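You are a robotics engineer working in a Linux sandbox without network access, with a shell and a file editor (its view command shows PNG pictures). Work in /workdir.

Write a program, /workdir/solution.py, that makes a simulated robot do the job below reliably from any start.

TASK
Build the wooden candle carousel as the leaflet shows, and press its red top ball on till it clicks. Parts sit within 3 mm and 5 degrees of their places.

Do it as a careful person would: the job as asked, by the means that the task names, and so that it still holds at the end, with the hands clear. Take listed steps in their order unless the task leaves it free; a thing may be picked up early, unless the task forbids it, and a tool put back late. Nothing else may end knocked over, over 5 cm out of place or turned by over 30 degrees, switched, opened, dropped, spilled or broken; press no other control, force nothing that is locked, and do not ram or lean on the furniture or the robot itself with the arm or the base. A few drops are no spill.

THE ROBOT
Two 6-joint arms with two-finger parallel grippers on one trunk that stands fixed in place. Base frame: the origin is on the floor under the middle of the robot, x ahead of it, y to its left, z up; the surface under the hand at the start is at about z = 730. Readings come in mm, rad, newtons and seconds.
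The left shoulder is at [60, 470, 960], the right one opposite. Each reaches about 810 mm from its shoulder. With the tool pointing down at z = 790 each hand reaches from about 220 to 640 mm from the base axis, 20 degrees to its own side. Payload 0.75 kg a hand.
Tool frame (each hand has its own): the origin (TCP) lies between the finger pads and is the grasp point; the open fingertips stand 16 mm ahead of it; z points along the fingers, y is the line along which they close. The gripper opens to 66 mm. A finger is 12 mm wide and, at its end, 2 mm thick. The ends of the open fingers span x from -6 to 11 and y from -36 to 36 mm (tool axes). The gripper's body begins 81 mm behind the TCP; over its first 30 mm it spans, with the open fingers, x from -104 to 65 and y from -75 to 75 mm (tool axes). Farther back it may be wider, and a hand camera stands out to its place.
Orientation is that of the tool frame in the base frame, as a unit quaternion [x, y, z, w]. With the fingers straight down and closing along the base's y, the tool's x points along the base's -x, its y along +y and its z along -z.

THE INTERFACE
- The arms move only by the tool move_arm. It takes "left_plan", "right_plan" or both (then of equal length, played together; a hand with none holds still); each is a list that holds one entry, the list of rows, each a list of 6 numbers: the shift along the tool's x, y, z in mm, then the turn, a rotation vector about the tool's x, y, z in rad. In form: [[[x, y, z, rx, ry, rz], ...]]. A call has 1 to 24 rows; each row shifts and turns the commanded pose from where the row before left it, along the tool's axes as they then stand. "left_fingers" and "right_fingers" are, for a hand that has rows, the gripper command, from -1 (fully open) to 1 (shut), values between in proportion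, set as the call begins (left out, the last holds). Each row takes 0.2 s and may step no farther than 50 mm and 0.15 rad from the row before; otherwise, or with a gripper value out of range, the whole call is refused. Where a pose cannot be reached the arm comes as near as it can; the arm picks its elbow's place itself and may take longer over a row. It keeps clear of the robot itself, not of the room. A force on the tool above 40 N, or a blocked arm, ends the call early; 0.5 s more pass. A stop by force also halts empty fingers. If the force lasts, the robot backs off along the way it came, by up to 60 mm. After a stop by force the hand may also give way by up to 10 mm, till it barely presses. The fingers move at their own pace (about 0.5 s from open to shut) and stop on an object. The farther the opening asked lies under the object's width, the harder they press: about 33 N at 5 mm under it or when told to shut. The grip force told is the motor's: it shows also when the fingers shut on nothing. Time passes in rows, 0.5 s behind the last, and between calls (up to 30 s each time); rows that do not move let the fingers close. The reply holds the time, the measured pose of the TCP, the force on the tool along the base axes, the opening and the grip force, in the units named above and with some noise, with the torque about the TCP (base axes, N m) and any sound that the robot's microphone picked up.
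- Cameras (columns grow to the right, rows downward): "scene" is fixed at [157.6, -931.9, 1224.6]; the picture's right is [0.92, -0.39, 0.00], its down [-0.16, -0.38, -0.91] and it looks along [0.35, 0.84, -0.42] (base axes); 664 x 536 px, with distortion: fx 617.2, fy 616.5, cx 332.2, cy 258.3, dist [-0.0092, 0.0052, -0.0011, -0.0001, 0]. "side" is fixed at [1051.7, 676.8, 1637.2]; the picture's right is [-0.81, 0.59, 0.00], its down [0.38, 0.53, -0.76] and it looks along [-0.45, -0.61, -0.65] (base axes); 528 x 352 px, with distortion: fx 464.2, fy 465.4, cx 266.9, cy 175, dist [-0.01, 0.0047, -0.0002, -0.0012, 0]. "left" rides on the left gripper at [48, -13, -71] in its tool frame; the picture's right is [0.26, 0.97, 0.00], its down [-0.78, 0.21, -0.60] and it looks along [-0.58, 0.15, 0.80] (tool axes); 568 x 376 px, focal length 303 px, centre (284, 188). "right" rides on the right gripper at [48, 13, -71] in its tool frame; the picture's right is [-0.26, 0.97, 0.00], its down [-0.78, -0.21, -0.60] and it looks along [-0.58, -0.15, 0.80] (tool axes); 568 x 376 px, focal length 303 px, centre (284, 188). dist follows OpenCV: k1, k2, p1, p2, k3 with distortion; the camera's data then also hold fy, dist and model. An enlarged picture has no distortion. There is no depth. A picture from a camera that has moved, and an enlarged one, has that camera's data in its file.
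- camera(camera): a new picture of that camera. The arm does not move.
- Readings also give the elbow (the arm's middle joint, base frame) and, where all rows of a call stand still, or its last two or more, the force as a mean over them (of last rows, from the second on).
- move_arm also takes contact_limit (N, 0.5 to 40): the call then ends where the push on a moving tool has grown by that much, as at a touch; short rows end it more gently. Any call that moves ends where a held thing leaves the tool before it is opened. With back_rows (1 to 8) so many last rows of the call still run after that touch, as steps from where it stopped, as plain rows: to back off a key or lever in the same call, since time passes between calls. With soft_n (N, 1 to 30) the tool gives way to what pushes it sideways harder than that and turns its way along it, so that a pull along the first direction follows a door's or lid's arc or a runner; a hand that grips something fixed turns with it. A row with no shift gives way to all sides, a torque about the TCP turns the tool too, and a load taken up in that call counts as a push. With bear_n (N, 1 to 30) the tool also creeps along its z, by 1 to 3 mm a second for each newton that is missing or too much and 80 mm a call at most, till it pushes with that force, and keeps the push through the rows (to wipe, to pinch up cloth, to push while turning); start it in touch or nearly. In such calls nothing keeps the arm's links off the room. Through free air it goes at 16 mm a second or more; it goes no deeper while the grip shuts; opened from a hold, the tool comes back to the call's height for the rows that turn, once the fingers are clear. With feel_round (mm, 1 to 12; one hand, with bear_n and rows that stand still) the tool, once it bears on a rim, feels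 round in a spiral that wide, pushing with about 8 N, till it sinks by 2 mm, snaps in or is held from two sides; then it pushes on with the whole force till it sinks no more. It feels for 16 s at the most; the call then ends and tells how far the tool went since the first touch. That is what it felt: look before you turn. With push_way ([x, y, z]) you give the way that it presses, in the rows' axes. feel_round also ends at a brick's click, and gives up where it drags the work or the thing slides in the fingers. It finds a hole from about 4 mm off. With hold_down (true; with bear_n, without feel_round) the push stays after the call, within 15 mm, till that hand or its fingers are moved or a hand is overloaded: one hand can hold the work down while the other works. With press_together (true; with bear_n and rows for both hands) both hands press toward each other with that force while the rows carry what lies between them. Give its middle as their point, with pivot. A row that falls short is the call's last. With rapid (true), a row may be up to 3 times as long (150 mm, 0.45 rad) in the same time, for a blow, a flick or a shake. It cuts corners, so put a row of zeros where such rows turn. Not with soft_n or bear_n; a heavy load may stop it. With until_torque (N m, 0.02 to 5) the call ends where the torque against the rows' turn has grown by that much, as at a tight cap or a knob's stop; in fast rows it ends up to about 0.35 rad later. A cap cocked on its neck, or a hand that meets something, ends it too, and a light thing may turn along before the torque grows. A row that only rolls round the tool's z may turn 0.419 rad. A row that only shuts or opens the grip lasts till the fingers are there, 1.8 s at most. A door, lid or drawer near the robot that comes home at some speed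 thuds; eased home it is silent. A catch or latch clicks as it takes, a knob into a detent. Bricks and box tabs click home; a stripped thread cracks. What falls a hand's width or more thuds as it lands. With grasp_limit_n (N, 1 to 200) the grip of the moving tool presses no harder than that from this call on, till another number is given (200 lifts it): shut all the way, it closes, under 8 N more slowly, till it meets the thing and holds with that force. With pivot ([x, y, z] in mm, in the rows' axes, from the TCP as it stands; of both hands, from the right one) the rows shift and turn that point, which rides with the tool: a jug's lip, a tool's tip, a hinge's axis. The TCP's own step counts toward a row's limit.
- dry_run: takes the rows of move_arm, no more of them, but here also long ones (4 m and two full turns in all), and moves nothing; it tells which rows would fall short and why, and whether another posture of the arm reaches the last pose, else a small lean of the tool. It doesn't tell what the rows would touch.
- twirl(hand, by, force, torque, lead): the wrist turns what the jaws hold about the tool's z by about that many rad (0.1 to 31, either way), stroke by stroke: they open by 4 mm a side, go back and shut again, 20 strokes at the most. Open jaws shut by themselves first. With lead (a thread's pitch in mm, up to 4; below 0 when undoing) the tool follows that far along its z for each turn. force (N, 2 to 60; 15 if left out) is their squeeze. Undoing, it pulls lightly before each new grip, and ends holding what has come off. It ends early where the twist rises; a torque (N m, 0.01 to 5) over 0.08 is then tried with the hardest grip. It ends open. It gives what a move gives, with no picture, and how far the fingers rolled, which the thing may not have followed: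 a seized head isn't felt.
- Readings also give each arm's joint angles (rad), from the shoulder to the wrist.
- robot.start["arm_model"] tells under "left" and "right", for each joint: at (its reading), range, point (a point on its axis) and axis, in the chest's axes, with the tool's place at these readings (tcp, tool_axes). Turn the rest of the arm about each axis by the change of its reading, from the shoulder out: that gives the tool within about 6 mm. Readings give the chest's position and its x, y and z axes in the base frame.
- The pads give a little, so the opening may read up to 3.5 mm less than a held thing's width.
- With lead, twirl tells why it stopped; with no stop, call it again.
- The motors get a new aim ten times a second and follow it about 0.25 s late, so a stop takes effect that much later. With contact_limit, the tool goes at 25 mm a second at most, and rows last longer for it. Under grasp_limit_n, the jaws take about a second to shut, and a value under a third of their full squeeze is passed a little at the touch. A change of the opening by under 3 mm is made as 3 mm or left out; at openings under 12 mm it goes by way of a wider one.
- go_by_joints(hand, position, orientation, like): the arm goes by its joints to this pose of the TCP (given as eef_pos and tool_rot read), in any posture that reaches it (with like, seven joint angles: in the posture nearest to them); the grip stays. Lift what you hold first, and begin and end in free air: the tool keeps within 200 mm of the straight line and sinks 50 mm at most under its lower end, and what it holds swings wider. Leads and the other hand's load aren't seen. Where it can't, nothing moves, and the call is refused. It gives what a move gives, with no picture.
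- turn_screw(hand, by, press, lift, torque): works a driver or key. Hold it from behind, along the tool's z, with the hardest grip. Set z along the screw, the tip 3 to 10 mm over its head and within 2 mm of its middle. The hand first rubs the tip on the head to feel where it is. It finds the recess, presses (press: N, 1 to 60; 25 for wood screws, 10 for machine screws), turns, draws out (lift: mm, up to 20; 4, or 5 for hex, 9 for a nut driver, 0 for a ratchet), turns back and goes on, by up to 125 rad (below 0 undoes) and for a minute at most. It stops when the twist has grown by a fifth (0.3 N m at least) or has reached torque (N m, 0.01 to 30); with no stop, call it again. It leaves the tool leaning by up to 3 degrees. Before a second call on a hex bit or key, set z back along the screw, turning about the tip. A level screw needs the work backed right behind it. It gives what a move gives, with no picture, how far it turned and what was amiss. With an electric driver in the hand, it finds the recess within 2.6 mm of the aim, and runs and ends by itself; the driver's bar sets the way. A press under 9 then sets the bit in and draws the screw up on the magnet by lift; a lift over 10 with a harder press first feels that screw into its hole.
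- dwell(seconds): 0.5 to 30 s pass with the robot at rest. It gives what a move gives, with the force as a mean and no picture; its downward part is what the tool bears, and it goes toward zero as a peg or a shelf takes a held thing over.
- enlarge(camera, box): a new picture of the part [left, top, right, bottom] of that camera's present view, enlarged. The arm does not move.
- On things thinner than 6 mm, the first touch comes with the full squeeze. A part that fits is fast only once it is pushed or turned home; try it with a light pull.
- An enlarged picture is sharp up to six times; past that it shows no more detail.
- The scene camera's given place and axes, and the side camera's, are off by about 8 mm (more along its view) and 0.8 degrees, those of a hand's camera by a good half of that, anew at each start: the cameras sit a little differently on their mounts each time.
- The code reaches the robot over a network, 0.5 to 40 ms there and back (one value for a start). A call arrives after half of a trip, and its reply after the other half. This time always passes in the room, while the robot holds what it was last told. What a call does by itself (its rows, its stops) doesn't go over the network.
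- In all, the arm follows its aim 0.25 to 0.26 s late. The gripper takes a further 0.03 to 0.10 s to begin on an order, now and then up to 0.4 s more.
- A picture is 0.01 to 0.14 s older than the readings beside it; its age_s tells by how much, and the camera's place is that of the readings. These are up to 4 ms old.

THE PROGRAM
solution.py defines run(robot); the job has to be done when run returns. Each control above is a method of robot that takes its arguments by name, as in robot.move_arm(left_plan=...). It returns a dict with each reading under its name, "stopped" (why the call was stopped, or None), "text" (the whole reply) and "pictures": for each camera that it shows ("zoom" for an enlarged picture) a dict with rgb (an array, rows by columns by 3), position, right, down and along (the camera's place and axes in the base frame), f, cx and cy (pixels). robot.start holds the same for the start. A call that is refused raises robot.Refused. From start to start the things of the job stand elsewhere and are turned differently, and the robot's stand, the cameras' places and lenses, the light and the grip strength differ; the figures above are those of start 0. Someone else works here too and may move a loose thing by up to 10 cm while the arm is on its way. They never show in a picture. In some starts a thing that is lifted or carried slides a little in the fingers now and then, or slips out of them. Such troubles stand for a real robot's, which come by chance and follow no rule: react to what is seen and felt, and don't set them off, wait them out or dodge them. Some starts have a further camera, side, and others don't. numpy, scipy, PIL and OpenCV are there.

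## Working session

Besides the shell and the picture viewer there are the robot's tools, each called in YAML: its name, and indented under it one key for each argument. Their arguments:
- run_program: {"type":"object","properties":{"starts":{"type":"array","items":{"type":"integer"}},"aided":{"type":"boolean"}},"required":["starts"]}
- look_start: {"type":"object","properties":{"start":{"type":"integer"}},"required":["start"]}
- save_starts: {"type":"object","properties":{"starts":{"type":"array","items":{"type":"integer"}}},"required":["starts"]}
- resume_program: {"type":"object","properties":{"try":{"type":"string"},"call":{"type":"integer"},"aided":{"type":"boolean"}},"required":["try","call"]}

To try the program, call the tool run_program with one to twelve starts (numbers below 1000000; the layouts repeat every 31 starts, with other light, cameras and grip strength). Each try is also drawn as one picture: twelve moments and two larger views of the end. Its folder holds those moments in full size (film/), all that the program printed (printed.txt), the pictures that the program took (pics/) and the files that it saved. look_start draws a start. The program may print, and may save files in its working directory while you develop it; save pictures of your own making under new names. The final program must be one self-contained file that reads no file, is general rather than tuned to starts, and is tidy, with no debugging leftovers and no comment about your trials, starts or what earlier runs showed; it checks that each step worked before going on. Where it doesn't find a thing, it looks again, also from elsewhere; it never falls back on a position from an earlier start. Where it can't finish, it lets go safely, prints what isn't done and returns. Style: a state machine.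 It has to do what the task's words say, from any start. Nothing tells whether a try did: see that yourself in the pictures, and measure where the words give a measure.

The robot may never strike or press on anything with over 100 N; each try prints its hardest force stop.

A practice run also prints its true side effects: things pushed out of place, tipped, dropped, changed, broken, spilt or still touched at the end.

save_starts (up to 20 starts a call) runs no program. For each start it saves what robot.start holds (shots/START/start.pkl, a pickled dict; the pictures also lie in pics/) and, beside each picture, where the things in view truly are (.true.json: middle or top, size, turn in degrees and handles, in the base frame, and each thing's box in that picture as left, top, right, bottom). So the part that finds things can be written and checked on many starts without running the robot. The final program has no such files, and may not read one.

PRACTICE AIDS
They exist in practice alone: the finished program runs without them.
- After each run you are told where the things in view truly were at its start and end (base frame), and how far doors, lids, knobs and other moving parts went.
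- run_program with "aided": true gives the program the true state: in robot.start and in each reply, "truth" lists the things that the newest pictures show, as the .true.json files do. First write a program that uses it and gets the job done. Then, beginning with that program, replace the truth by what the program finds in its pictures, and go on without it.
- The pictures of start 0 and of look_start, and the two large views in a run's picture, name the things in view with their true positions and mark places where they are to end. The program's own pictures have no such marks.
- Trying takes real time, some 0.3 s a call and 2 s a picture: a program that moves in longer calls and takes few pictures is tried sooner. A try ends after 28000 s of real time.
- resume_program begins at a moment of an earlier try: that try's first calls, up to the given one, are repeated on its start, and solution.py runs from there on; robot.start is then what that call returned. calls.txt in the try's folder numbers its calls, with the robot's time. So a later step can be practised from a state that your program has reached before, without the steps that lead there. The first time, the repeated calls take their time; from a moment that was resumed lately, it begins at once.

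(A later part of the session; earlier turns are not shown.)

View /workdir/tmp/m.png

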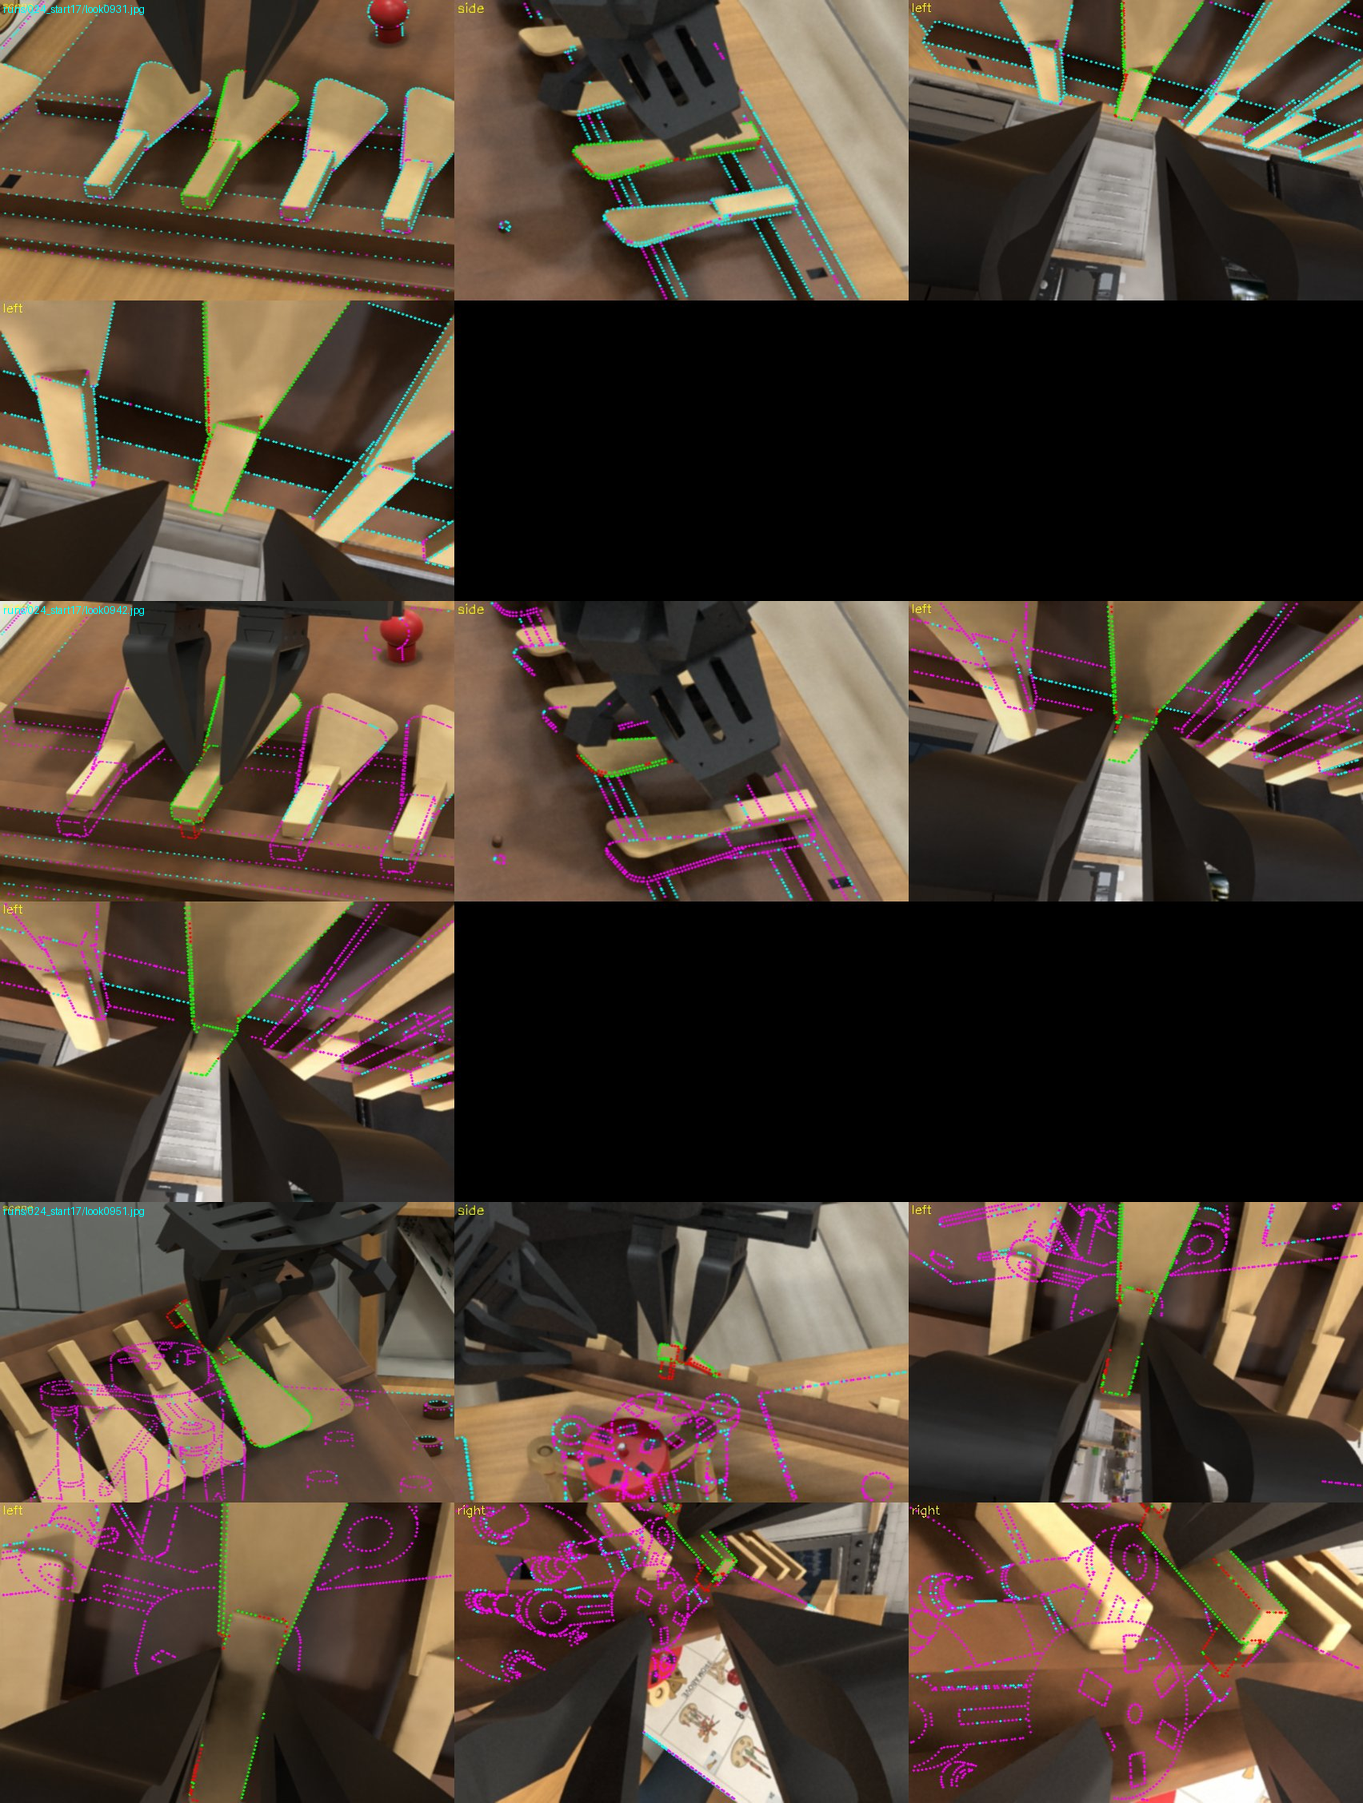

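```bash
cd /workdir && ./sm 024_start0 | cut -c1-260; grep -c "=====" runs/024_start0/log.txt; grep "SETBACK" runs/024_start0/log.txt | cut -c1-120
```

```text
024_start0
 0-114 153r turntable r-15(0.19) seen4 st8 push low0.92 [0.3 0.3 0.5 0.0 0.2 0.1] True
 114-167 76r tree r45(1.63) seen4 st5 push low0.7 [-0.0 0.2 0.0 0.0 -0.0 0.4] True
 167-246 96r tree r-45(3.81) seen7 st17 push low0.8 [-0.3 -0.3 0.1 -0.1 0.0 -1.3] True
 246-321 111r tree l-60(7.62)@60.0 tree l-60(4.56) seen4 st7 push low0.76 [0.1 0.3 0.1 0.1 -0.2 1.8] True 264:EV turned 60.0 [np.float64(-56.44877412537253)]
 321-397 109r post r-15(0.32) seen4 st14 push low0.77 [0.3 -0.5 0.1 -0.2 -0.5 0.4] True 339:EV turned 58.3 [np.float64(-0.13077869331603864)]
 397-477 112r post r30(0.35) seen6 st16 push3 low0.82 [-0.4 -0.5 0.2 0.1 0.5 0.1] True
 477-544 80r post r45(0.58) seen5 st12 push low0.8 [-0.0 0.3 0.4 0.5 -0.4 -0.1] True
 544-631 113r frame r-30(2.18) seen8 st15 push low0.79 [-0.2 0.3 0.4 0.0 -0.1 -0.0] True
 631-744 158r candle r30(0.51) seen11 st34 push low0.8 [0.3 -0.2 0.2 -0.4 0.5 0.6] True
 744-829 136r candle r30(0.53) seen7 st14 push3 low0.85 [0.6 -0.4 -0.1 -0.3 -0.4 0.3] True
 829-6495 8941r candle r0(25.13) candle r15(25.09) candle r15(25.09) candle r15(25.09) candle r-15(25.1) candle r15(25.1) candle r15(25.1) candle r-15(25.1) candle r-15(25.11) candle r15(25.11) candle r15(25.11) candle r-15(25.12) candle r-15(25.12) candle r15
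 total 9697s 10085r
511
[6486 9679s 10068r] SETBACK the base is no longer where it was
```

```bash
cd /workdir && cat dev/i_plan.py
```

```text
# ---------------------------------------------------------------- what goes where, and how it is held

class Place:
    """Where a part belongs: its pose on the thing that bears it, and the heights over it at which it threads in."""

    def __init__(self, kind, host, T, *gates):
        self.kind, self.host, self.T, self.gates, self.depth = kind, host, T, gates, gates[0]


PLACES = ([Place("turntable", "base", stood(0, 0, 17.8, 60 * DEG), 10.2)]
          + [Place("tree", "turntable", pose(polar(PEG_RING, a, 17.8)), 7.2) for a in THIRDS]
          + [Place("post", "base", pose(polar(SOCKET_RING, a, 18.45)), 9.6) for a in THIRDS]
          + [Place("frame", "base", stood(0, 0, 152.9), 45.4, 18.7, 9.6)]
          + [Place("candle", "base", pose(polar(CUP_RING, a + np.pi, 16.25)), 12.75) for a in THIRDS]
          + [Place("hub", "turntable", stood(0, 0, 153.8, -30 * DEG), 26.7)]
          + [Place("vane", "hub", spin(a) @ stood(SLOT_RING, 0, 18), 11.4) for a in SIXTHS]
          + [Place("ball", "turntable", stood(0, 0, 171.8), 8.7)])
HOVER, STAND_OFF, LIFT = 16.0, 42.0, 30.0      # over a place, short of a grasp, and out of a holder
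PLAY = 12.0                                    # how much wider than a part the fingers open
HANDOVER_COST, TURNING_COST, DETOUR_COST = 5.0, 2.0, 25.0
# Ways to take a part, each with its cost, the fingers' play, and the degrees by which they lean to one side.
MAKESHIFTS = [(0, PLAY, 0), (1.5, 7, 0)] + [(cost, play, side * lean) for cost, play, lean in [(2, 11, 14), (3.5, 8, 20), (5, 9, 27)]
                                            for side in (-1, 1)]
ORIENTATIONS = Rotation.random(500, random_state=0).as_matrix()


class Grasps:
    """The ways to hold a kind of part: poses of the tool in its frame, apart from the turns that repeat its shape."""

    def __init__(self, kind, spots, tilts, reaches):
        """Each spot is (x, z, width, cost); the tips go past it by one of the reaches."""
        shape, repeats = SHAPES[kind], LOOKS[kind][2] or 24
        self.turns = spin(np.arange(repeats) * 2 * np.pi / repeats)
        round_spot = spots[0][0] == 0
        k, tilt, reach, offset, flip = grid(range(len(spots)), np.multiply(tilts, DEG), reaches,
                                            np.arange(0, 360 / repeats, 15 if round_spot else 360) * DEG, [0] if round_spot else [0, np.pi])
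        x, z, self.width, cost = np.array(spots, float)[k].T
        self.pad = np.column_stack([PAD_X + 0 * x, 0 * x, TIP - reach])
        self.T = spin(offset) @ pose(np.c_[x, 0 * x, z], axis_turn(1, np.pi + tilt)) @ spin(flip) @ pose(-self.pad)
        self.cost = cost + 0.25 * tilt ** 2 + 0.2 * (max(reaches) - reach)
        skin = cKDTree(shape.skin)
        for i, T in enumerate(self.T):
            for back, extra in ((0, 3), (10, PLAY), (20, PLAY), (35, PLAY)):
                points = apply(T, hand_points(self.width[i] + extra) - back * Z)
                if (skin.query(points)[0] - HAND_SPHERES[:, 3]).min() < 0.3:
                    self.cost[i] = np.inf
        keep = np.isfinite(self.cost)
        self.T, self.width, self.pad, self.cost = self.T[keep], self.width[keep], self.pad[keep], self.cost[keep]


TILTS = np.arange(-105, 106, 15)
GRASPS = {
    "turntable": Grasps("turntable", [(0, 135, 10, 0), (0, 90, 10, 0.2)], TILTS, [8]),
    "tree": Grasps("tree", [(0, 23.5, 20.2, 0), (0, 34.5, 16.4, 1.0)], TILTS, [6]),
    "post": Grasps("post", [(0, 126, 14.1, 0), (0, 72, 14.3, 0.3)], TILTS, [8, 4]),
    "frame": Grasps("frame", [(27, 5, 15.8, 0), (37, 5, 15.8, 0.4)], TILTS, [5]),
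    "candle": Grasps("candle", [(0, 50, 13.9, 0), (0, 32, 13.9, 0.5)], TILTS, [8, 4]),
    "hub": Grasps("hub", [(0, 10, 54, 0)], np.arange(-180, 180, 15), [6, 3]),
    "vane": Grasps("vane", [(25, 4.7, 12.2, 0), (15, 4.7, 12.2, 0), (35, 4.7, 12.2, 0.4), (5, 4.7, 12.2, 0.7)],
                   np.arange(-180, 180, 15), [4.7, 1]),
    "ball": Grasps("ball", [(0, 21.4, 21.8, 0), (0, 6, 14.1, 2)], np.arange(-135, 136, 15), [6, 3]),
}


def crowding(gap):
    """The cost of working with so little room (mm)."""
    with np.errstate(divide="ignore"):
        return np.where(gap > 1.2, 4 / gap + 8 / gap ** 2, np.inf)


def work_cost(space, tools, widths, rise, play=PLAY):
    """The cost of working at each pose of the tool, from which it also backs off and rises."""
    arm, shape = space.arm, tools.shape[:-2]
    tools, widths = tools.reshape(-1, 4, 4), np.broadcast_to(widths, shape).ravel()
    ways = [tools @ pose(-back * Z) for back in (0, 15, STAND_OFF)] + [shifted(tools, share * rise * Z) for share in (0.4, 1)]
    q = arm.solve(np.array(ways))
    cost = arm.strain(q).max(0)
    cost[~(abs(q - q[0]).max((0, 2)) < 0.8)] = np.inf
    gap = np.full(len(cost), np.inf)
    for width in np.unique(widths):
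        for postures, slack in zip(q, (0, 0.5, 3, 0, 1)):
            some = np.isfinite(cost) & (widths == width) & (gap > 1.2)
            if some.any():
                gap[some] = np.minimum(gap[some], space.clearance(postures[some], min(width + play, OPEN)) - slack)
    return (cost + crowding(gap)).reshape(shape)


def best_stroke(room, rotor, angle):
    """How to turn a rotor by as much of an angle as one stroke can: the angle, and the hold on it or on what it bears."""
    handles = room.built("vane") or [rotor] if rotor.name == "hub" else [rotor] + room.built("ball")
    shares = np.linspace(0, 1, int(abs(angle) / (22 * DEG)) + 2)[1:]
    best = (np.inf, 0, None)
    for arm in room.arms:
        fixed = Space(room, arm, [rotor, *room.riders(rotor)], False)
        for part in handles:
            grasps = GRASPS[part.name]
            tools = part.T @ grasps.turns @ grasps.T[:, None]
            costs = work_cost(Space(room, arm, [part], False), tools, grasps.width[:, None], 0) + grasps.cost[:, None]
            i, k = np.unravel_index(np.argsort(costs, None)[:min(150, np.isfinite(costs).sum())], costs.shape)
            cost, before = costs[i, k], arm.solve(tools[i, k])
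            for share in shares if len(i) else ():
                turned = nudged(tools[i, k], np.r_[0, 0, 0, angle * share * Z], rotor.p)
                q = arm.solve(turned)
                cost = np.where(abs(q - before).max(1) < 0.9, np.maximum(cost, work_cost(fixed, turned, grasps.width[i], 0)), np.inf)
                before, n = q, np.argmin(cost)
                best = min(best, (cost[n] + 8 * (1 - share), angle * share, Hold(arm, part, i[n], k[n])), key=first)
    return best[1:]


def best_lay(room, hold):
    """The pose of the tool at which a held part lies best on a free spot of a tray."""
    part, space = hold.part, Space(room, hold.arm, mind_other_arm=False)
    spots = np.vstack([apply(room.furniture[tray].T, np.column_stack(grid(np.arange(-100, 81, 30), np.arange(-90, 61, 30), [0])))
                       for tray in TRAYS])
    poses = np.vstack([np.vstack(lying(room, part.name, spot)) for spot in spots])
    gap, turns = space.cloud.query(apply(poses, part.shape.skin[::12]))[0].min(1), GRASPS[part.name].turns
    tools = (shifted(poses[gap > 6], 1.5 * Z)[:, None] @ turns @ hold.T).reshape(-1, 4, 4)
    awkward = np.repeat((30 / gap + 2 * (1 - poses[:, 2, 2]))[gap > 6], len(turns))
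    some = np.argsort(hold.arm.strain(hold.arm.solve(tools)) + awkward)[:3000]
    cost = work_cost(space, tools[some], hold.width, LIFT) + awkward[some]
    if not np.isfinite(cost).any():
        raise Setback(f"no room to lay the {part.name} down")
    return tools[some[np.argmin(cost)]]


class Hold:
    """One hand's grasp on a part."""

    def __init__(self, arm, part, i, k, skew=np.eye(4), play=PLAY):
        grasps = GRASPS[part.name]
        self.arm, self.part, self.index = arm, part, i
        self.T, self.width, self.pad = skew @ grasps.turns[k] @ grasps.T[i], grasps.width[i], grasps.pad[i]
        self.opened = min(self.width + play, OPEN)

    @property
    def tool(self):
        return self.part.T @ self.T


class Planner:
    """Chooses hands, grasps and places for one kind of part, as the room stands."""

    def __init__(self, room, kind, may_turn=False):
        self.room, self.kind, self.grasps = room, kind, GRASPS[kind]
        self.places = [place for place in PLACES if place.kind == kind and all(part.place is not place for part in room.parts)]
        self.spaces = {arm: Space(room, arm, [a.held for a in room.arms], False) for arm in room.arms}
        self.offers = {}
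        host, angles = room.built(self.places[0].host)[0], np.zeros(1)
        if may_turn and kind in ("tree", "vane"):
            angles = np.arange(-180, 180, ROTORS[host.name] / DEG / 2).round() * DEG
        costs = {arm: [] for arm in room.arms}
        for angle in angles:
            room.spin(host, angle)
            extra = angle and TURNING_COST * (0.7 + abs(angle) / 3 + abs(wrap(angle / ROTORS[host.name], 1)))
            for arm in room.arms:
                costs[arm].append(self.seat_costs(arm, self.grasps.T, self.grasps.width).min((1, 2)) + extra)
            room.spin(host, -angle)
        # For each hand and grasp: the cost of building the part in, and the rotor's turn that this needs.
        self.final = {arm: np.min(costs[arm], 0) + self.grasps.cost for arm in room.arms}
        self.angle = {arm: np.take(angles, np.argmin(costs[arm], 0)) for arm in room.arms}

    def seat_costs(self, arm, grasps, widths):
        """For each grasp, place and turn, the cost of building the part in."""
        seats = np.array([self.room.seat(place) for place in self.places])
        space = Space(self.room, arm, [a.held for a in self.room.arms], False)
        tools = seats[:, None] @ self.grasps.turns @ grasps[:, None, None]
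        return work_cost(space, tools, widths[:, None, None], self.places[0].depth + HOVER)

    def best_seat(self, arm):
        """For the part in this hand: the cost, the place, and the part's turn in it."""
        costs = self.seat_costs(arm, inv(arm.grip)[None], np.array([arm.hold.width]))[0]
        j, k = np.unravel_index(np.argmin(costs), costs.shape)
        return costs[j, k], self.places[j], self.grasps.turns[k]

    def picks(self, arm, part, spurned):
        """For each grasp, the cost of taking a part by it, and the hold. Where room is short, the fingers
        open less, and come at a vane from one side."""
        grasps, space, best = self.grasps, Space(self.room, arm, [part], False), {}
        for extra, play, lean in MAKESHIFTS[:2 if self.kind != "vane" else None]:
            if sum(cost < 3 + extra for cost, _ in best.values()) >= 12:
                break
            skew = nudged(np.eye(4), np.r_[0, 0, 0, lean * DEG * X], 4.7 * Z)
            tools = part.T @ skew @ grasps.turns @ grasps.T[:, None]
            costs = extra + work_cost(Space(self.room, arm, [], False) if lean else space, tools, grasps.width[:, None], LIFT, play)
            for tool in spurned:
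                costs += 3 * (abs(tools - tool) * [1, 1, 1, 0.04] < 0.3).all((-1, -2))
            for i, k in enumerate(costs.argmin(1)):
                if costs[i, k] < best.get(i, (np.inf,))[0]:
                    best[i] = costs[i, k], Hold(arm, part, i, k, skew, play)
        return best.values()

    def best_pick(self, parts, spurned=()):
        """The cheapest way to get one of the parts to a place: its cost, the first hold, and the rotor's turn."""
        best, starts = (np.inf, None, 0), {}
        for part in parts:
            for arm in self.room.arms:
                for cost, hold in self.picks(arm, part, spurned):
                    i = hold.index
                    best = min(best, (cost + self.final[arm][i], hold, self.angle[arm][i]), (cost + DETOUR_COST, hold, 0), key=first)
                    starts[arm, i] = min(starts.get((arm, i), (np.inf,)), (cost + self.grasps.cost[i], hold), key=first)
        cost, hold, _, onward = self.best_handover(starts.values(), best[0])
        return best if hold is None else (cost, hold, self.angle[onward.arm][onward.index])

    def best_handover(self, starts, limit):
        """The cheapest way under a limit from one of the holds, each with its cost, by way of the other hand.

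        Returns the cost, the first hold, the posture in which it offers the part, and the second hold."""
        best, tries = (limit, None, None, None), 0
        pairs = [(cost + HANDOVER_COST + final, hold, j) for cost, hold in starts
                 for j, final in enumerate(self.final[self.room.other(hold.arm)]) if final < np.inf]
        for cost, hold, j in sorted(pairs, key=first):
            if cost + 2.5 > best[0] or tries > (10 if best[1] else 80):
                break
            poses = inv(hold.T) @ self.grasps.turns @ self.grasps.T[j]
            gaps = self.hand_gaps(hold.width + 6, poses, min(self.grasps.width[j] + PLAY, OPEN))
            ks = [k for k in np.argsort(-gaps)[:8] if gaps[k] > 1.2]
            if ks and cost + 1 + crowding(gaps.max()) < best[0]:
                tries += 1
                extra, q, n = self.meeting(hold, poses[ks], crowding(gaps[ks]))
                best = min(best, (cost + extra, hold, q, Hold(self.room.other(hold.arm), hold.part, j, ks[n])), key=first)
        return best

    @staticmethod
    def hand_gaps(width, poses, other_width):
        """The least gap between a hand and another at each pose in its frame, also as either one backs off."""
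        gaps, own = np.full(len(poses), np.inf), hand_points(width)
        for own_back, back in ((0, 0), (0, 15), (0, STAND_OFF), (15, 0), (STAND_OFF, 0)):
            for k in np.flatnonzero(gaps > 1.2):
                apart = cdist(apply(poses[k], hand_points(other_width) - back * Z), own - own_back * Z)
                gaps[k] = min(gaps[k], (apart - HAND_SPHERES[:, 3] - HAND_SPHERES[:, 3:4]).min() - (own_back + back) / 12)
        return gaps

    def meeting(self, hold, takes, extra):
        """The cost of the best posture in which to offer a part, that posture, and which of the taker's poses suits it."""
        giver, taker = hold.arm, self.room.other(hold.arm)
        if giver not in self.offers:
            spots = self.room.base.p + np.column_stack(grid([-140, -70], [-130, 0, 130], [110, 180, 290]))
            offers = (pose(spots[:, None], ORIENTATIONS) @ pose(-TIP * Z)).reshape(-1, 4, 4)
            cost = work_cost(self.spaces[giver], offers, 20, 0) + (offers[:, 2, 3] - TABLE) / 250
            self.offers[giver] = offers[cost < 3.5], cost[cost < 3.5]
        offers, cost = self.offers[giver]
        tools = offers[:, None] @ takes
        cost = cost[:, None] + extra
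        guess = cost + taker.strain(taker.solve(tools))
        m, n = np.unravel_index(np.argsort(guess, None)[:min(80, np.isfinite(guess).sum())], guess.shape)
        if not len(m):
            return np.inf, None, 0
        q, limbs = giver.solve(offers[m]), slice(len(HAND_SPHERES) - 14, None)
        apart = np.linalg.norm(giver.points(q, 30)[:, limbs, None] - taker.points(taker.solve(tools[m, n]), 30)[:, None, limbs], axis=-1)
        gap = np.minimum((apart - RADII[limbs, None] - RADII[limbs]).min((1, 2)),
                         self.spaces[giver].clearance(q, 30, apply(inv(hold.T), hold.part.shape.skin[::6])))
        total = cost[m, n] + work_cost(self.spaces[taker], tools[m, n], 20, 0) + crowding((gap - 8) / 2)
        k = np.argmin(total)
        return total[k], q[k], n[k]
```

```bash
cd /workdir && cat dev/c_parts.py dev/h_search.py
```

```text
# ---------------------------------------------------------------- the things (mm)
# Each part's frame has z up as it is built in, with the origin at its foot; a
# vane's origin is where its peg meets its stem, with x toward the blade.

THIRDS = np.arange(3) * 120 * DEG
SIXTHS = np.arange(6) * 60 * DEG
TABLE, TRAY_TOP, BASE_TOP = 730.0, 8.0, 16.0
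SOCKET_RING, CUP_RING, PEG_RING, SLOT_RING = 58.0, 75.0, 26.0, 17.85


def arc(r, z, radius, start, stop, n=4):
    return [(r + radius * np.cos(a), z + radius * np.sin(a)) for a in np.linspace(start, stop, n + 1) * DEG]


def mirrored(points, axis):
    """The points together with their images in the plane across an axis."""
    return np.vstack([points, np.multiply(points, 1 - 2 * axis)])


def base_shape():
    shape = Shape().lathe([(0, 0)] + arc(88.6, 6.4, 6.4, -90, -22.5, 3) + [(95, 6.4, ANY)]
                          + arc(88.4, 9.4, 6.6, 0, 90) + [(0, 16)], WOOD, sides=200)
    shape.lathe([(13, 16), (11.9, 16), (11.9, 28), (4.4, 28), (3.2, 26.8), (3.2, 23)], BRASS)
    for a in THIRDS:
        shape.lathe([(11, 16, ANY), (9.95, 16), (9.95, 28), (5.15, 28), (4.2, 27, ANY), (4.2, 23)], WOOD, polar(SOCKET_RING, a))
        shape.lathe([(11.8, 16), (14.45, 17.8), (9.75, 17.8), (9.75, 29), (8.35, 29), (7.3, 28), (7.3, 24)], BRASS,
                    polar(CUP_RING, a + np.pi))
    return shape.done()


def turntable_shape():
    shape = Shape().lathe([(0, 0), (2, 0), (3, 1), (3, 10.2)], ANY, sides=24)
    shape.lathe([(0, 10.2)] + arc(38.4, 11.7, 1.5, -90, 0, 3) + arc(38.4, 16.3, 1.5, 0, 90, 3) + [(0, 17.8)], WHITE, sides=120)
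    shape.lathe([(5, 17.8), (5, 153.8), (2.8, 153.8, ANY), (2.8, 179.5, ANY), (1.8, 180.5, ANY), (0, 180.5)], WOOD,
                sides=32, crease=60 * DEG)
    for a in THIRDS:
        shape.lathe([(2.95, 17.8), (2.95, 24), (2, 25), (0, 25)], WOOD, polar(PEG_RING, a), sides=24, crease=60 * DEG)
    return shape.done()


def tree_shape():
    tiers = [(10, 11.1), (11, 11.7), (7.65, 23.5), (10.1, 23.55), (5.45, 34.5), (8.2, 34.55), (3.3, 45.5), (5.4, 45.55), (0, 59)]
    return Shape().lathe([(0, 0, ANY), (7.8, 0, ANY), (7.8, 11.1)] + tiers, GREEN).done()


def post_shape():
    lower = [(0, 0), (3, 0), (4, 1), (4, 9.55), (7.05, 9.55), (7.05, 14.5), (7.05, 17.5), (7.05, 21.9),
             (5.1, 24.9), (6.8, 29.1), (5.1, 33.2), (6.4, 51.8), (7.15, 70.5)]
    profile = lower + [(r, 144 - z) for r, z in lower[::-1]]
    for band in (5, 12, 19):
        profile[band] += (ANY,)
    return Shape().lathe(profile, WOOD, sides=32, crease=60 * DEG).done()


def frame_shape():
    shape = Shape().lathe([(7.15, 0), (16, 0), (16, 10), (7.15, 10), (6, 9)], WOOD, sides=60)
    for a in THIRDS:
        shape.lathe([(5.65, 0), (12, 0), (12, 10), (5.65, 10), (4.5, 9)], WOOD, polar(SOCKET_RING, a), sides=60)
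        shape.bar((9, -7.9, 0), (51, 7.9, 10), 0.5, WOOD, spin(a))
        shape.patch(apply(spin(a), [(19, -2, 10), (43, -2, 10), (43, 2, 10), (19, 2, 10)]), Z, ANY, WOOD)
    level = shape.edges[:, :3] * [1, 1, 0] + 5 * Z
    holes = np.array([0 * Z] + [polar(SOCKET_RING, a) for a in THIRDS]) + 5 * Z
    by_hole = np.linalg.norm(level[:, None] - holes, axis=2).min(1) < 7.4
    shape.edges = shape.edges[~shape.inside(level, -0.7).any(1) | by_hole | (shape.edges[:, 14] == ANY)]
    return shape.done()


def candle_shape():
    return Shape().lathe([(0, 0), (6, 0), (6.95, 1), (6.95, 61.8), (2, 69.8), (0, 69.8)], RED, crease=60 * DEG).done()


def hub_shape():
    shape = Shape().lathe([(0, 0), (26, 0), (27, 1), (27, 17), (26, 18), (2.9, 18, BLACK), (2.9, 13)], RED, sides=100, crease=60 * DEG)
    for a in SIXTHS:
        shape.patch(apply(spin(a), [(12.65, -3.2, 18), (23.05, -3.2, 18), (23.05, 3.2, 18), (12.65, 3.2, 18)]), Z, ANY, RED)
    return shape.done()


def vane_shape():
    shape = Shape().bar((-5, -6.1, 0), (40.3, 6.1, 9.4), 0.5, WOOD).bar((-5, -3, -11.35), (5, 3, 1), 0.5, WOOD)
    outline = [(x, y, 1.1) for x, y in [(34.6, 7.95)] + arc(90.4, 11.2, 8.1, 0, 100, 5)]
    return shape.solid(apply(pose(4.8 * Z, turn(27 * DEG * X)), mirrored(mirrored(outline, Y), Z)), WOOD).done()


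def ball_shape():
    return Shape().lathe([(0, 0), (7.05, 0), (7.05, 13.1)] + arc(0, 21.4, 10.9, -45, 90, 15), RED, crease=60 * DEG).done()


def tray_shape():
    shape = Shape().bar((-150, -130, 0), (150, 130, TRAY_TOP), 1.0, ANY, pitch=2.0)
    shape.skin = shape.skin[:0]                        # clearance takes a tray's board as a raised floor
    return shape


def stand_tray_shape():
    """The tray in which the candles, the posts and the turntable stand, beside the frame's rails."""
    shape = tray_shape()
    for at in [(x, y) for x in (-110, -45) for y in (-80, 0, 80)]:
        shape.lathe([(10, 8), (10, 18.5), (0, 18.5)], ANY, at, sides=24)
    shape.lathe([(14, 8), (14, 19), (0, 19)], ANY, (90, -75), sides=24)
    for x in (40, 100):
        shape.bar((x - 3, -16, 8), (x + 3, 120, 16), 0.3, ANY)
    return shape.done()


def rack_tray_shape():
    """The tray with the rack for the vanes and the pegs for the trees."""
    shape = tray_shape()
    shape.bar((-138, 95, 8), (138, 113, 24), 0.3, ANY).bar((-138, 26, 8), (138, 32, 20), 0.3, ANY)
    for at in [(45, -100), (45, -45), (105, -72)]:
        shape.lathe([(2.5, 8), (2.5, 12.5), (0, 12.5)], ANY, at, sides=12)
    return shape.done()


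def leaflet_shape():
    return Shape().bar((0, -213, -3), (300, 213, 0), 0.3, WHITE, pose(2 * Z, turn(-61.5 * DEG * Y)), pitch=2.5).done()


SHAPES = {"base": base_shape(), "turntable": turntable_shape(), "tree": tree_shape(), "post": post_shape(),
          "frame": frame_shape(), "candle": candle_shape(), "hub": hub_shape(), "vane": vane_shape(),
          "ball": ball_shape(), "stand tray": stand_tray_shape(), "rack tray": rack_tray_shape(),
          "leaflet": leaflet_shape()}


# ---------------------------------------------------------------- finding the parts

def stood(x, y, z, angle=0.0):
    return pose((x, y, z), axis_turn(2, angle))


# The holders on the trays, the larger of two like-coloured kinds first.
HOLDERS = {
    "turntable": ("stand tray", [stood(90, -75, 9, 60 * DEG)]),
    "post": ("stand tray", [stood(-45, y, 9.4) for y in (80, 0, -80)]),
    "frame": ("stand tray", [stood(62, 52, 16)]),
    "vane": ("rack tray", [stood(x, 105, 24.6, -90 * DEG) for x in range(-115, 116, 46)]),
    "tree": ("rack tray", [stood(45, -100, 8), stood(45, -45, 8), stood(105, -72, 8)]),
    "hub": ("rack tray", [stood(-95, -72, 8, 30 * DEG)]),
    "candle": ("stand tray", [stood(-110, y, 8) for y in (80, 0, -80)]),
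    "ball": ("rack tray", [stood(-20, -72, 8)]),
}
# A part's telling paint, the spot that shows it, the turns that repeat its shape, and where down is as it may lie.
LOOKS = {
    "turntable": (WHITE, (0, 0, 16), 3, [(0, 0, -1), (0.4, 0, -1), (1, 0, 0.22)]),
    "post": (PALE, (0, 0, 72), 0, [(1, 0, 0)]),
    "frame": (PALE, (0, 0, 6), 3, [(0, 0, -1), (0, 0, 1)]),
    "vane": (PALE, (68, 0, 5), 1, [(0, -0.2, 1), (0.15, 0.45, -0.9), (0.1, 0, -1), (0, 0.9, -0.4), (0, -1, 0.3)]),
    "tree": (GREEN, (0, 0, 28), 0, [(0, 0, -1), (1, 0, -0.6), (1, 0, 0.1)]),
    "hub": (RED, (0, 0, 11), 6, [(0, 0, -1), (0, 0, 1)]),
    "candle": (RED, (0, 0, 33), 0, [(0, 0, -1), (1, 0, 0)]),
    "ball": (RED, (0, 0, 18), 0, [(0, 0, -1), (1, 0, -0.2)]),
}


def lying(room, kind, point):
    """For each way in which a part may lie, its poses with its spot at a point, or as near over it as can be."""
    _, spot, repeats, downs = LOOKS[kind]
    poses = []
    for down in downs:
        level = repeats != 1 and down[0] == 0
        headings = np.arange(0, 360 / (repeats or 360) if level else 360, 20) * DEG
        lowest = room.floor(point[None])[0] + ((SHAPES[kind].skin - spot) @ unit(down)).max()
        at = np.r_[point[:2], max(lowest, point[2] - 5)]
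        poses.append(pose(at, axis_turn(2, headings) @ swing(unit(down), -Z)) @ pose(-np.array(spot)))
    return poses


class Search:
    """Looks in a set of views for the parts whose places are not known."""

    def __init__(self, room, views):
        self.room, self.views = room, views

    def missing(self):
        return [kind for kind, (_, holders) in HOLDERS.items()
                for _ in range(len(holders) - sum(part.name == kind for part in self.room.parts))]

    def check_holders(self):
        for kind, (tray, holders) in HOLDERS.items():
            for holder in holders:
                if kind in self.missing():
                    _, fit, part = self.try_poses(kind, [[self.room.furniture[tray].T @ holder]], 1.5, 0.02)
                    if fit > FOUND:
                        self.room.parts.append(part)

    def review(self):
        """Follows the known parts that have stirred, and forgets those that are gone from where they were."""
        room = self.room
        for rotor in room.built("turntable") + room.built("hub"):
            prior = Prior(rotor, 1, [0.03, 0.03, 0.4], rotor.p, riders=room.fast_on(rotor))
            views = self.best_views(rotor, room.bodies())
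            if agreement(views, prior.group, room.bodies())[0] < SURE:
                hunt(views, prior.group, prior, room.bodies())
        room.adjust(self.views)
        for part in list(room.parts):
            near = self.near(part)
            views = self.best_views(part, near)
            share, length = agreement(views, [part], near)
            note("   review", part.name, share, length)  #dev
            if length > 150 and share < SURE and self.settle(part, views, near, 3, 0.1)[0] < FOUND:
                room.parts.remove(part)

    def run(self):
        """Adds what it finds to the room, and returns the kinds that are still missing."""
        self.check_holders()
        for kind in self.missing():
            found = []
            for spot in self.spots(kind):
                worth, fit, part = self.try_poses(kind, lying(self.room, kind, spot), [6, 6, 4], 0.14)
                found += [(worth, part)] * int(fit > FOUND)
                if fit > SURE:
                    break
            if found:
                self.room.parts.append(max(found, key=first)[1])
        return self.missing()

    def near(self, part):
        return [body for body in self.room.bodies() if np.linalg.norm(body.middle - part.middle) < body.shape.radius + 200]

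    def spots(self, kind):
        """The likeliest points over the table at which the views show a kind's paint and no known thing."""
        paint = LOOKS[kind][0]
        axes = np.arange(160, 860, 4.0), np.arange(-680, 560, 4.0), TABLE + np.arange(6, 60, 8.0)
        points = np.column_stack(grid(*axes))
        shown, seen = np.zeros((2, len(self.views), len(points)), np.float32)
        for k, view in enumerate(self.views):
            row, col, seen[k] = view.cell(*view.project(points))
            shown[k] = view.paint(paint)[row, col] * seen[k]
        some = np.flatnonzero(shown.sum(0) > np.maximum(0.25 * seen.sum(0), 1.2))
        shown, seen = shown[:, some], seen[:, some] > 0
        for body in self.room.bodies():
            back = inv(body.T)
            local = apply(back, points[some])
            alike = (WOOD if paint == PALE else paint) in body.shape.edges[:, 14]
            for k, view in enumerate(self.views):
                eye, ray = apply(back, view.camera.p), local[seen[k]]
                seen[k, seen[k]] = ~body.shape.hides(eye, ray + alike * 300 * unit(ray - eye), 1.5)
        score = np.zeros(len(points))
        score[some] = ((shown * seen).sum(0) / (seen.sum(0) + 1.5)) ** 3
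        score = cv2.GaussianBlur(score.reshape([len(axis) for axis in axes]), (0, 0), 2.0).ravel()
        chosen = []
        while score.max() > 0.02 and len(chosen) < 4:
            chosen.append(points[np.argmax(score)])
            score[np.linalg.norm(points - chosen[-1], axis=1) < 25] = 0
        return chosen

    def try_poses(self, kind, ways, shift, tilt):
        """Fits a new part from the poses of each way of lying, and returns the best: its worth, agreement and body."""
        room, part = self.room, Body(kind, SHAPES[kind], ways[0][0])
        near = self.near(part)
        views, fits = self.best_views(part, near), []
        for poses in ways:
            ranked = []
            for part.T in poses:
                prior = Prior(part, shift, tilt, apply(part.T, LOOKS[kind][1]))
                ranked.append((hunt(views[:4], [part], prior, near, 240), part.T))
            for _, part.T in sorted(ranked, key=first, reverse=True)[:2]:
                fit, length = self.settle(part, views, near, np.multiply(shift, 0.5), tilt)
                fits.append(((fit - 0.35) * length, fit * min(length / 150, 1), part.T))
        worth, fit, part.T = max(fits, key=first)
        clash = any(body.shape.inside(apply(inv(body.T) @ part.T, part.shape.skin), 0.3).any(1).mean() > 0.3
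                    for body in near if body in room.parts)
        return worth, fit * (not clash), part

    def best_views(self, part, near):
        """The sharpest view of a part from each camera that sees it, the best first."""
        best = {}
        for view in self.views:
            if view.covers(part):
                worth = Contour(view, part, near).span.sum()
                if worth > best.get(view.camera, (None, 30))[1]:
                    best[view.camera] = view, worth
        return [view for view, _ in sorted(best.values(), key=lambda entry: -entry[1])][:6]

    @staticmethod
    def settle(part, views, near, shift, tilt):
        """Fits a part closely, also in its other turns about its axis, and tells how well it agrees."""
        repeats = LOOKS[part.name][2]
        hunt(views, [part], Prior(part, shift, tilt * 0.7), near, 600)
        refine(views, [part], [Prior(part, shift, tilt)], near, (5, 3))
        if repeats > 1:
            start, fits = part.T, []
            for angle in np.arange(0, 360 / repeats, 8) * DEG:
                part.T = start @ spin(angle)
                fits.append((agreement(views, [part], near)[0], angle))
            part.T = start @ spin(max(fits)[1])
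            refine(views, [part], [Prior(part, 1, 0.05)], near, (5, 3))
        return agreement(views, [part], near)
```

```bash
cd /workdir && V="review" W=170 ./lg 024_start0 829 40; grep "SETBACK\|plan\|carry \|width" runs/024_start0/log.txt | tail -12 | cut -c1-150; cat lg
```

```text
829 look candle 0.94 sc0.99/378 si0.90/124 le0.97/128 le1.00/406 ri0.89/112 ri0.79/270 low 0.81/460 post sd [0.13 0.25 0.31]
829 built [0.6 -0.4 -0.1 -0.3 -0.4 0.3] True
829 ===== choose
829 plan candle 25.13 right 0 0.0
829 ===== fetch
834 look candle 0.94 sc0.97/443 si0.98/204 ri0.75/144 ri0.96/243 low 0.78/3725 stand tray sd [0.16 0.22 0.34]
838 at grasp [-0.7 0.4 -0.8 0.1 0.0 -0.1]
839 width 12.4 of 13.9
845 look candle 0.97 sc1.00/431 si1.00/184 ri0.91/212 ri0.96/299 low 0.69/660 post sd [0.23 0.29 0.32]
845 ===== carry
845 carry inf 25.0 None
845 ===== put_aside
850 look candle 0.95 sc0.98/483 si0.98/168 ri0.94/204 ri0.88/298 low 0.79/3769 stand tray sd [0.26 0.29 0.33]
853 ===== search
892 missing []
892 ===== choose
892 plan candle 25.09 right 15 0.0
892 ===== fetch
897 look candle 0.99 sc0.99/564 si1.00/260 ri1.00/132 ri1.00/225 low 0.82/4320 stand tray sd [0.17 0.19 0.26]
899 at grasp [0.6 0.4 0.8 0.1 0.1 0.1]
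900 width 12.4 of 13.9
906 look candle 0.83 sc0.98/521 si1.00/160 ri0.62/168 ri0.56/242 low 0.84/3634 stand tray sd [0.26 0.3 0.32]
906 ===== carry
906 carry inf 25.0 None
906 ===== put_aside
911 look candle 0.83 sc0.98/503 si1.00/164 ri0.60/168 ri0.56/249 low 0.85/3713 stand tray sd [0.25 0.3 0.34]
914 ===== search
952 missing []
952 ===== choose
952 plan candle 25.09 right 15 0.0
952 ===== fetch
957 look candle 0.97 sc0.99/565 si1.00/260 ri0.79/132 ri1.00/228 low 0.81/4241 stand tray sd [0.19 0.2 0.27]
959 at grasp [-0.2 -0.4 0.4 0.0 0.2 0.0]
960 width 12.4 of 13.9
966 look candle 0.91 sc1.00/461 si1.00/184 ri0.76/168 ri0.78/256 low 0.86/3614 stand tray sd [0.22 0.27 0.29]
966 ===== carry
966 carry inf 25.0 None
966 ===== put_aside
971 look candle 0.84 sc0.98/505 si1.00/156 ri0.71/168 ri0.54/251 low 0.83/3593 stand tray sd [0.23 0.28 0.31]
974 ===== search
[6293 9367s 9752r] width 12.4 of 13.9
[6299 9370s 9757r] carry inf 25.0 None
[6350 9468s 9854r] plan candle 25.17 right 30 0.0
[6358 9483s 9865r] width 12.4 of 13.9
[6364 9485s 9870r] carry inf 25.0 None
[6413 9566s 9949r] plan candle 27.05 right -75 0.0
[6420 9582s 9961r] width 12.4 of 13.9
[6425 9585s 9967r] carry inf 25.0 None
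[6470 9656s 10043r] plan candle 27.61 right -75 0.0
[6477 9673s 10055r] width 12.4 of 13.9
[6482 9675s 10060r] carry inf 25.0 None
[6486 9679s 10068r] SETBACK the base is no longer where it was
#!/bin/bash
# lg run [from_call] [lines]: compact log
awk -v f="${2:-0}" '{c=substr($1,2)+0; if (c>=f || $1 !~ /^\[/) print}' /workdir/runs/$1/log.txt | sed -E 's/^\[([0-9]+) [0-9]+s [0-9]+r\]/\1/; s/, / /g' | cut -c1-${W:-170} | grep -v "${V:- look }" | head -${3:-70}
```

```bash
cd /workdir && cat devtools.py | head -70; cat tmp/p1.py; cat dev/a_geom.py | sed -n 95,164p
```

```text
import pickle,glob,sys,time,os
import numpy as np, cv2
np.set_printoptions(suppress=True,linewidth=200,precision=3)
def load(*names):
    g={'__name__':'sol'}
    for n in names: exec(compile(open('/workdir/dev/'+n+'.py').read(),'/workdir/dev/'+n+'.py','exec'),g)
    return g
def camT(p):
    T=np.eye(4);R=np.c_[p['right'],p['down'],p['along']];U,_,V=np.linalg.svd(R);T[:3,:3]=U@V;T[:3,3]=p['position'];return T
def draw(g,view,bodies,others=None,scale=1,text='',crop=None):
    im=np.clip(view.rgb,0,255).astype(np.uint8)[...,::-1].copy()
    im=cv2.resize(im,None,fx=scale,fy=scale,interpolation=cv2.INTER_CUBIC)
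    for c in g['contours']([view],bodies,bodies if others is None else others,600):
        c.scan(4);ok=((abs(c.offset)<1.0)&(c.merit>0.25)).any(1)
        for u,o in zip(c.origin,ok): cv2.circle(im,tuple((((u+0.5)*scale-0.5)*16).astype(int)),16,(255,255,0) if o else (255,0,255),-1,cv2.LINE_AA,4)
    cv2.putText(im,text,(3,14),0,0.5,(0,255,255),1)
    return im
def sheet(ims,out,cols=3):
    h=max(i.shape[0] for i in ims);w=max(i.shape[1] for i in ims);rows=(len(ims)+cols-1)//cols
    M=np.zeros((rows*h,cols*w,3),np.uint8)
    for k,i in enumerate(ims): M[k//cols*h:k//cols*h+i.shape[0],k%cols*w:k%cols*w+i.shape[1]]=i
    cv2.imwrite(out,M)
ALL=sorted(os.path.basename(f)[:-3] for f in glob.glob('/workdir/dev/[a-k]_*.py'))+['z_dev']
def room_from(g,start,path=None):
    """Room rebuilt from a survey pickle, with its views."""
    path=path or sorted(glob.glob(f'/workdir/runs/*_start{start}/log.pkl'))[-1]
    d=pickle.load(open(path,'rb'))
    class R: pass
    r=R();r.start=pickle.load(open(f'/workdir/shots/{start}/start.pkl','rb'))
    room=g['Room'](r);B=g['Body']
    cams=[B(n,None,T) for n,T in d['cams']];room.fixed=[c for c in cams if c.name not in g['HANDS']]
    bodies=[B(n,g['SHAPES'][n],T) for n,T in d['bodies']]
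    room.base=bodies[0];room.furniture={b.name:b for b in bodies[1:4]}
    for a,(e,db,m,q) in zip(room.arms,d['arms']): a.errors,a.doubt,a.mount,a.q=e,db,m,q;a.command=q.copy()
    views=[]
    for c,rgb,f,centre,screen in d['views']:
        v=g['View'](dict(rgb=rgb,f=f,cx=centre[0]+.5,cy=centre[1]+.5),cams[c]);v.rgb=rgb.astype(np.float32);v.screen=screen.astype(np.float32);views.append(v)
    return room,views
def job_from(g,path):
    class R: pass
    return g['load_job']('/workdir/'+path,R())
def saved_views(g,room,run,numbers):
    """Views of saved pictures, with camera priors; hand cameras placed by the room's calibration."""
    import json
    views,priors,cams=[],[],{}
    for n in numbers:
        d=json.load(open(f'/workdir/runs/{run}/pics/{n:03d}_zoom.json'));d['rgb']=cv2.imread(f'/workdir/runs/{run}/pics/{n:03d}_zoom.png')[...,::-1]
        T=g['picture_pose'](d);name=None
        for k,l in room.lenses.items():
            if k not in g['HANDS'] and np.linalg.norm(T[:3,3]-l['position'])<1: name=k
        if name:
            if name not in cams:
                cams[name]=g['Body'](name,None,[f for f in room.fixed if f.name==name][0].T);priors.append(g['Prior'](cams[name],.4,.002,room.base.p))
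        else:
            for a in room.arms:
                if a.hand in cams and np.linalg.norm(cams[a.hand].raw-T[:3,3])<1: name=a.hand
            if name is None:
                a=[a for a in room.arms if a.hand not in cams][0];name=a.hand
                st=pickle.load(open('/workdir/shots/0/start.pkl','rb'))
                m=g['inv'](g['pose'](st[a.hand+'_eef_pos'],g['Rotation'].from_quat(st[a.hand+'_tool_rot']).as_matrix()))@g['picture_pose'](st['pictures'][a.hand])
                a.q=g['inverse'](a.shoulder,T@g['inv'](m));a.touch_up=np.eye(4);p=a.camera();cams[name]=p.body;p.body.raw=T[:3,3];priors.append(p)
        views.append((d,cams[name]))
    sp=np.vstack([a.spheres() for a in room.arms])
    return [g['View'](d,c,sp) for d,c in views],priors
from devtools import *
t=time.time();g=load(*ALL);globals().update(g)
def tilt(T): return int(round(np.arctan2(np.hypot(T[0,2],T[1,2]),-T[2,2])/DEG))*(1 if T[2,0]>0 else -1)
def off(room,r): return wrap(heading(inv(room.seat(r.place))@r.T),ROTORS[r.name])
def turn_by(room,r,a):
    txt=''
    for _ in range(4):
        if abs(a)<0.02: break
        d,h=best_stroke(room,r,a)
        if h is None: return txt+'!noturn'
        room.spin(r,d);a-=d;txt+='@%s%d'%(h.arm.hand[0].upper(),round(d/DEG))
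    return txt
for s in map(int,sys.argv[1].split(',')):
    room,_=room_from(g,s);B=[Body(n,SHAPES[n],T) for n,T in pickle.load(open(f'tmp/layout{s}.pkl','rb'))]
    room.base=B[0];room.furniture={b.name:b for b in B[1:4]};room.parts=B[4:]
    for a in room.arms: a.q=REST.copy()
    out=[];t=time.time();last=None
    for place in PLACES:
        txt='' if place.kind==last else '| '+place.kind[:2]+' ';last=place.kind
        if place.kind in('post','ball'):
            r=room.built('turntable' if place.kind=='post' else 'hub')[0];txt+=turn_by(room,r,-room.askew(r))
        loose=[p for p in room.parts if p.name==place.kind and not p.place]
        pl=Planner(room,place.kind,True);cost,hold,angle=pl.best_pick(loose)
        if angle and np.isfinite(cost):
            txt+=turn_by(room,room.built(place.host)[0],angle);pl=Planner(room,place.kind);cost,hold,_=pl.best_pick(loose)
        if np.isinf(cost):
            out.append(txt+'FAIL');loose[0].place=pl.places[0];loose[0].T=room.seat(pl.places[0]);continue
        arm=hold.arm;arm.hold=hold;txt+='%s%d'%(arm.hand[0].upper(),tilt(hold.T));pl=Planner(room,place.kind)
        c,pc,turnT=pl.best_seat(arm);h=pl.best_handover([(0,hold)],c)
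        if h[1]:
            arm.hold=None;arm=h[3].arm;arm.hold=h[3];txt+='>%d'%tilt(h[3].T);c,pc,turnT=pl.best_seat(arm)
        if np.isinf(c): txt+='!seat'
        arm.hold=None;hold.part.place=pc;hold.part.T=room.seat(pc);out.append(txt+'(%.0f)'%cost)
    print(s,room.base.p[:2].round(),'%.0fs'%(time.time()-t),' '.join(out),flush=True)
    return np.stack(np.broadcast_arrays(radius * np.cos(angle), radius * np.sin(angle), z), -1)


def first(entry):
    return entry[0]


def grid(*values):
    """Every combination of the values, as one flat array for each."""
    return [v.ravel() for v in np.meshgrid(*values, indexing="ij")]


# ---------------------------------------------------------------- kinematics
# Joints: waist, shoulder, elbow, forearm roll, wrist pitch, wrist roll. The left
# arm's readings are mirrored on input, so that one set of formulas serves both.

UPPER_ARM, UPPER_BEND, FOREARM, HAND_LENGTH = 305.94, 0.19740, 300.0, 199.7
Q_MIN = np.array([-2.0, -1.75, 0.25, -3.0, 0.12, -3.0])       # the wrist stays bent to one side
Q_MAX = np.array([2.0, 1.19, 3.0, 3.0, 2.15, 3.0])
MIRROR = {"left": np.array([-1, 1, 1, -1, 1, -1]), "right": np.ones(6)}


def axis_turn(axis, angle):
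    c, s = np.cos(angle), np.sin(angle)
    i, j = (axis + 1) % 3, (axis + 2) % 3
    R = np.zeros(np.shape(angle) + (3, 3))
    R[..., axis, axis], R[..., i, i], R[..., j, j], R[..., j, i], R[..., i, j] = 1, c, c, s, -s
    return R


def chain(shoulder, q):
    """Tool pose, joint points and joint axes at the angles q (one posture or many)."""
    q = np.moveaxis(np.asarray(q, float), -1, 0)
    waist = axis_turn(2, q[0])
    elbow = shoulder + UPPER_ARM * (waist @ axis_turn(1, q[1] + UPPER_BEND))[..., 2]
    fore = waist @ axis_turn(1, q[1] + q[2] - np.pi / 2)
    wrist = elbow + FOREARM * fore[..., 0]
    rolled = fore @ axis_turn(0, q[3])
    R = rolled @ axis_turn(1, q[4]) @ axis_turn(0, q[5]) @ axis_turn(1, np.pi / 2)
    root = shoulder + 0 * elbow
    points = np.stack([root, root, elbow, wrist, wrist, wrist], -2)
    axes = np.stack([waist[..., 2], waist[..., 1], waist[..., 1], fore[..., 0], rolled[..., 1], R[..., 2]], -2)
    return pose(wrist + HAND_LENGTH * R[..., 2], R), points, axes


def forward(shoulder, q):
    return chain(shoulder, q)[0]


def jacobian(shoulder, q):
    T, points, axes = chain(shoulder, q)
    return np.vstack([np.cross(axes, T[:3, 3] - points).T, axes.T])


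def inverse(shoulder, T):
    """Joint angles for tool poses; NaN if out of reach."""
    d = T[..., :3, 3] - HAND_LENGTH * T[..., :3, 2] - shoulder
    reach = np.linalg.norm(d, axis=-1)
    with np.errstate(invalid="ignore"):
        at_shoulder = np.arccos((UPPER_ARM ** 2 + reach ** 2 - FOREARM ** 2) / (2 * UPPER_ARM * reach))
        at_elbow = np.arccos((UPPER_ARM ** 2 + FOREARM ** 2 - reach ** 2) / (2 * UPPER_ARM * FOREARM))
    q0 = np.arctan2(d[..., 1], d[..., 0])
    q1 = np.arccos(d[..., 2] / reach) - at_shoulder - UPPER_BEND
    q2 = np.pi - at_elbow + UPPER_BEND
    fore = axis_turn(2, q0) @ axis_turn(1, q1 + q2 - np.pi / 2)
    M = np.swapaxes(fore, -1, -2) @ T[..., :3, :3] @ axis_turn(1, -np.pi / 2)
    q3 = np.arctan2(M[..., 1, 0], -M[..., 2, 0])
    q4 = np.arccos(np.clip(M[..., 0, 0], -1, 1))
    q5 = np.arctan2(M[..., 0, 1], M[..., 0, 2])
    return np.stack([q0, q1, q2, q3, q4, q5], -1)
```

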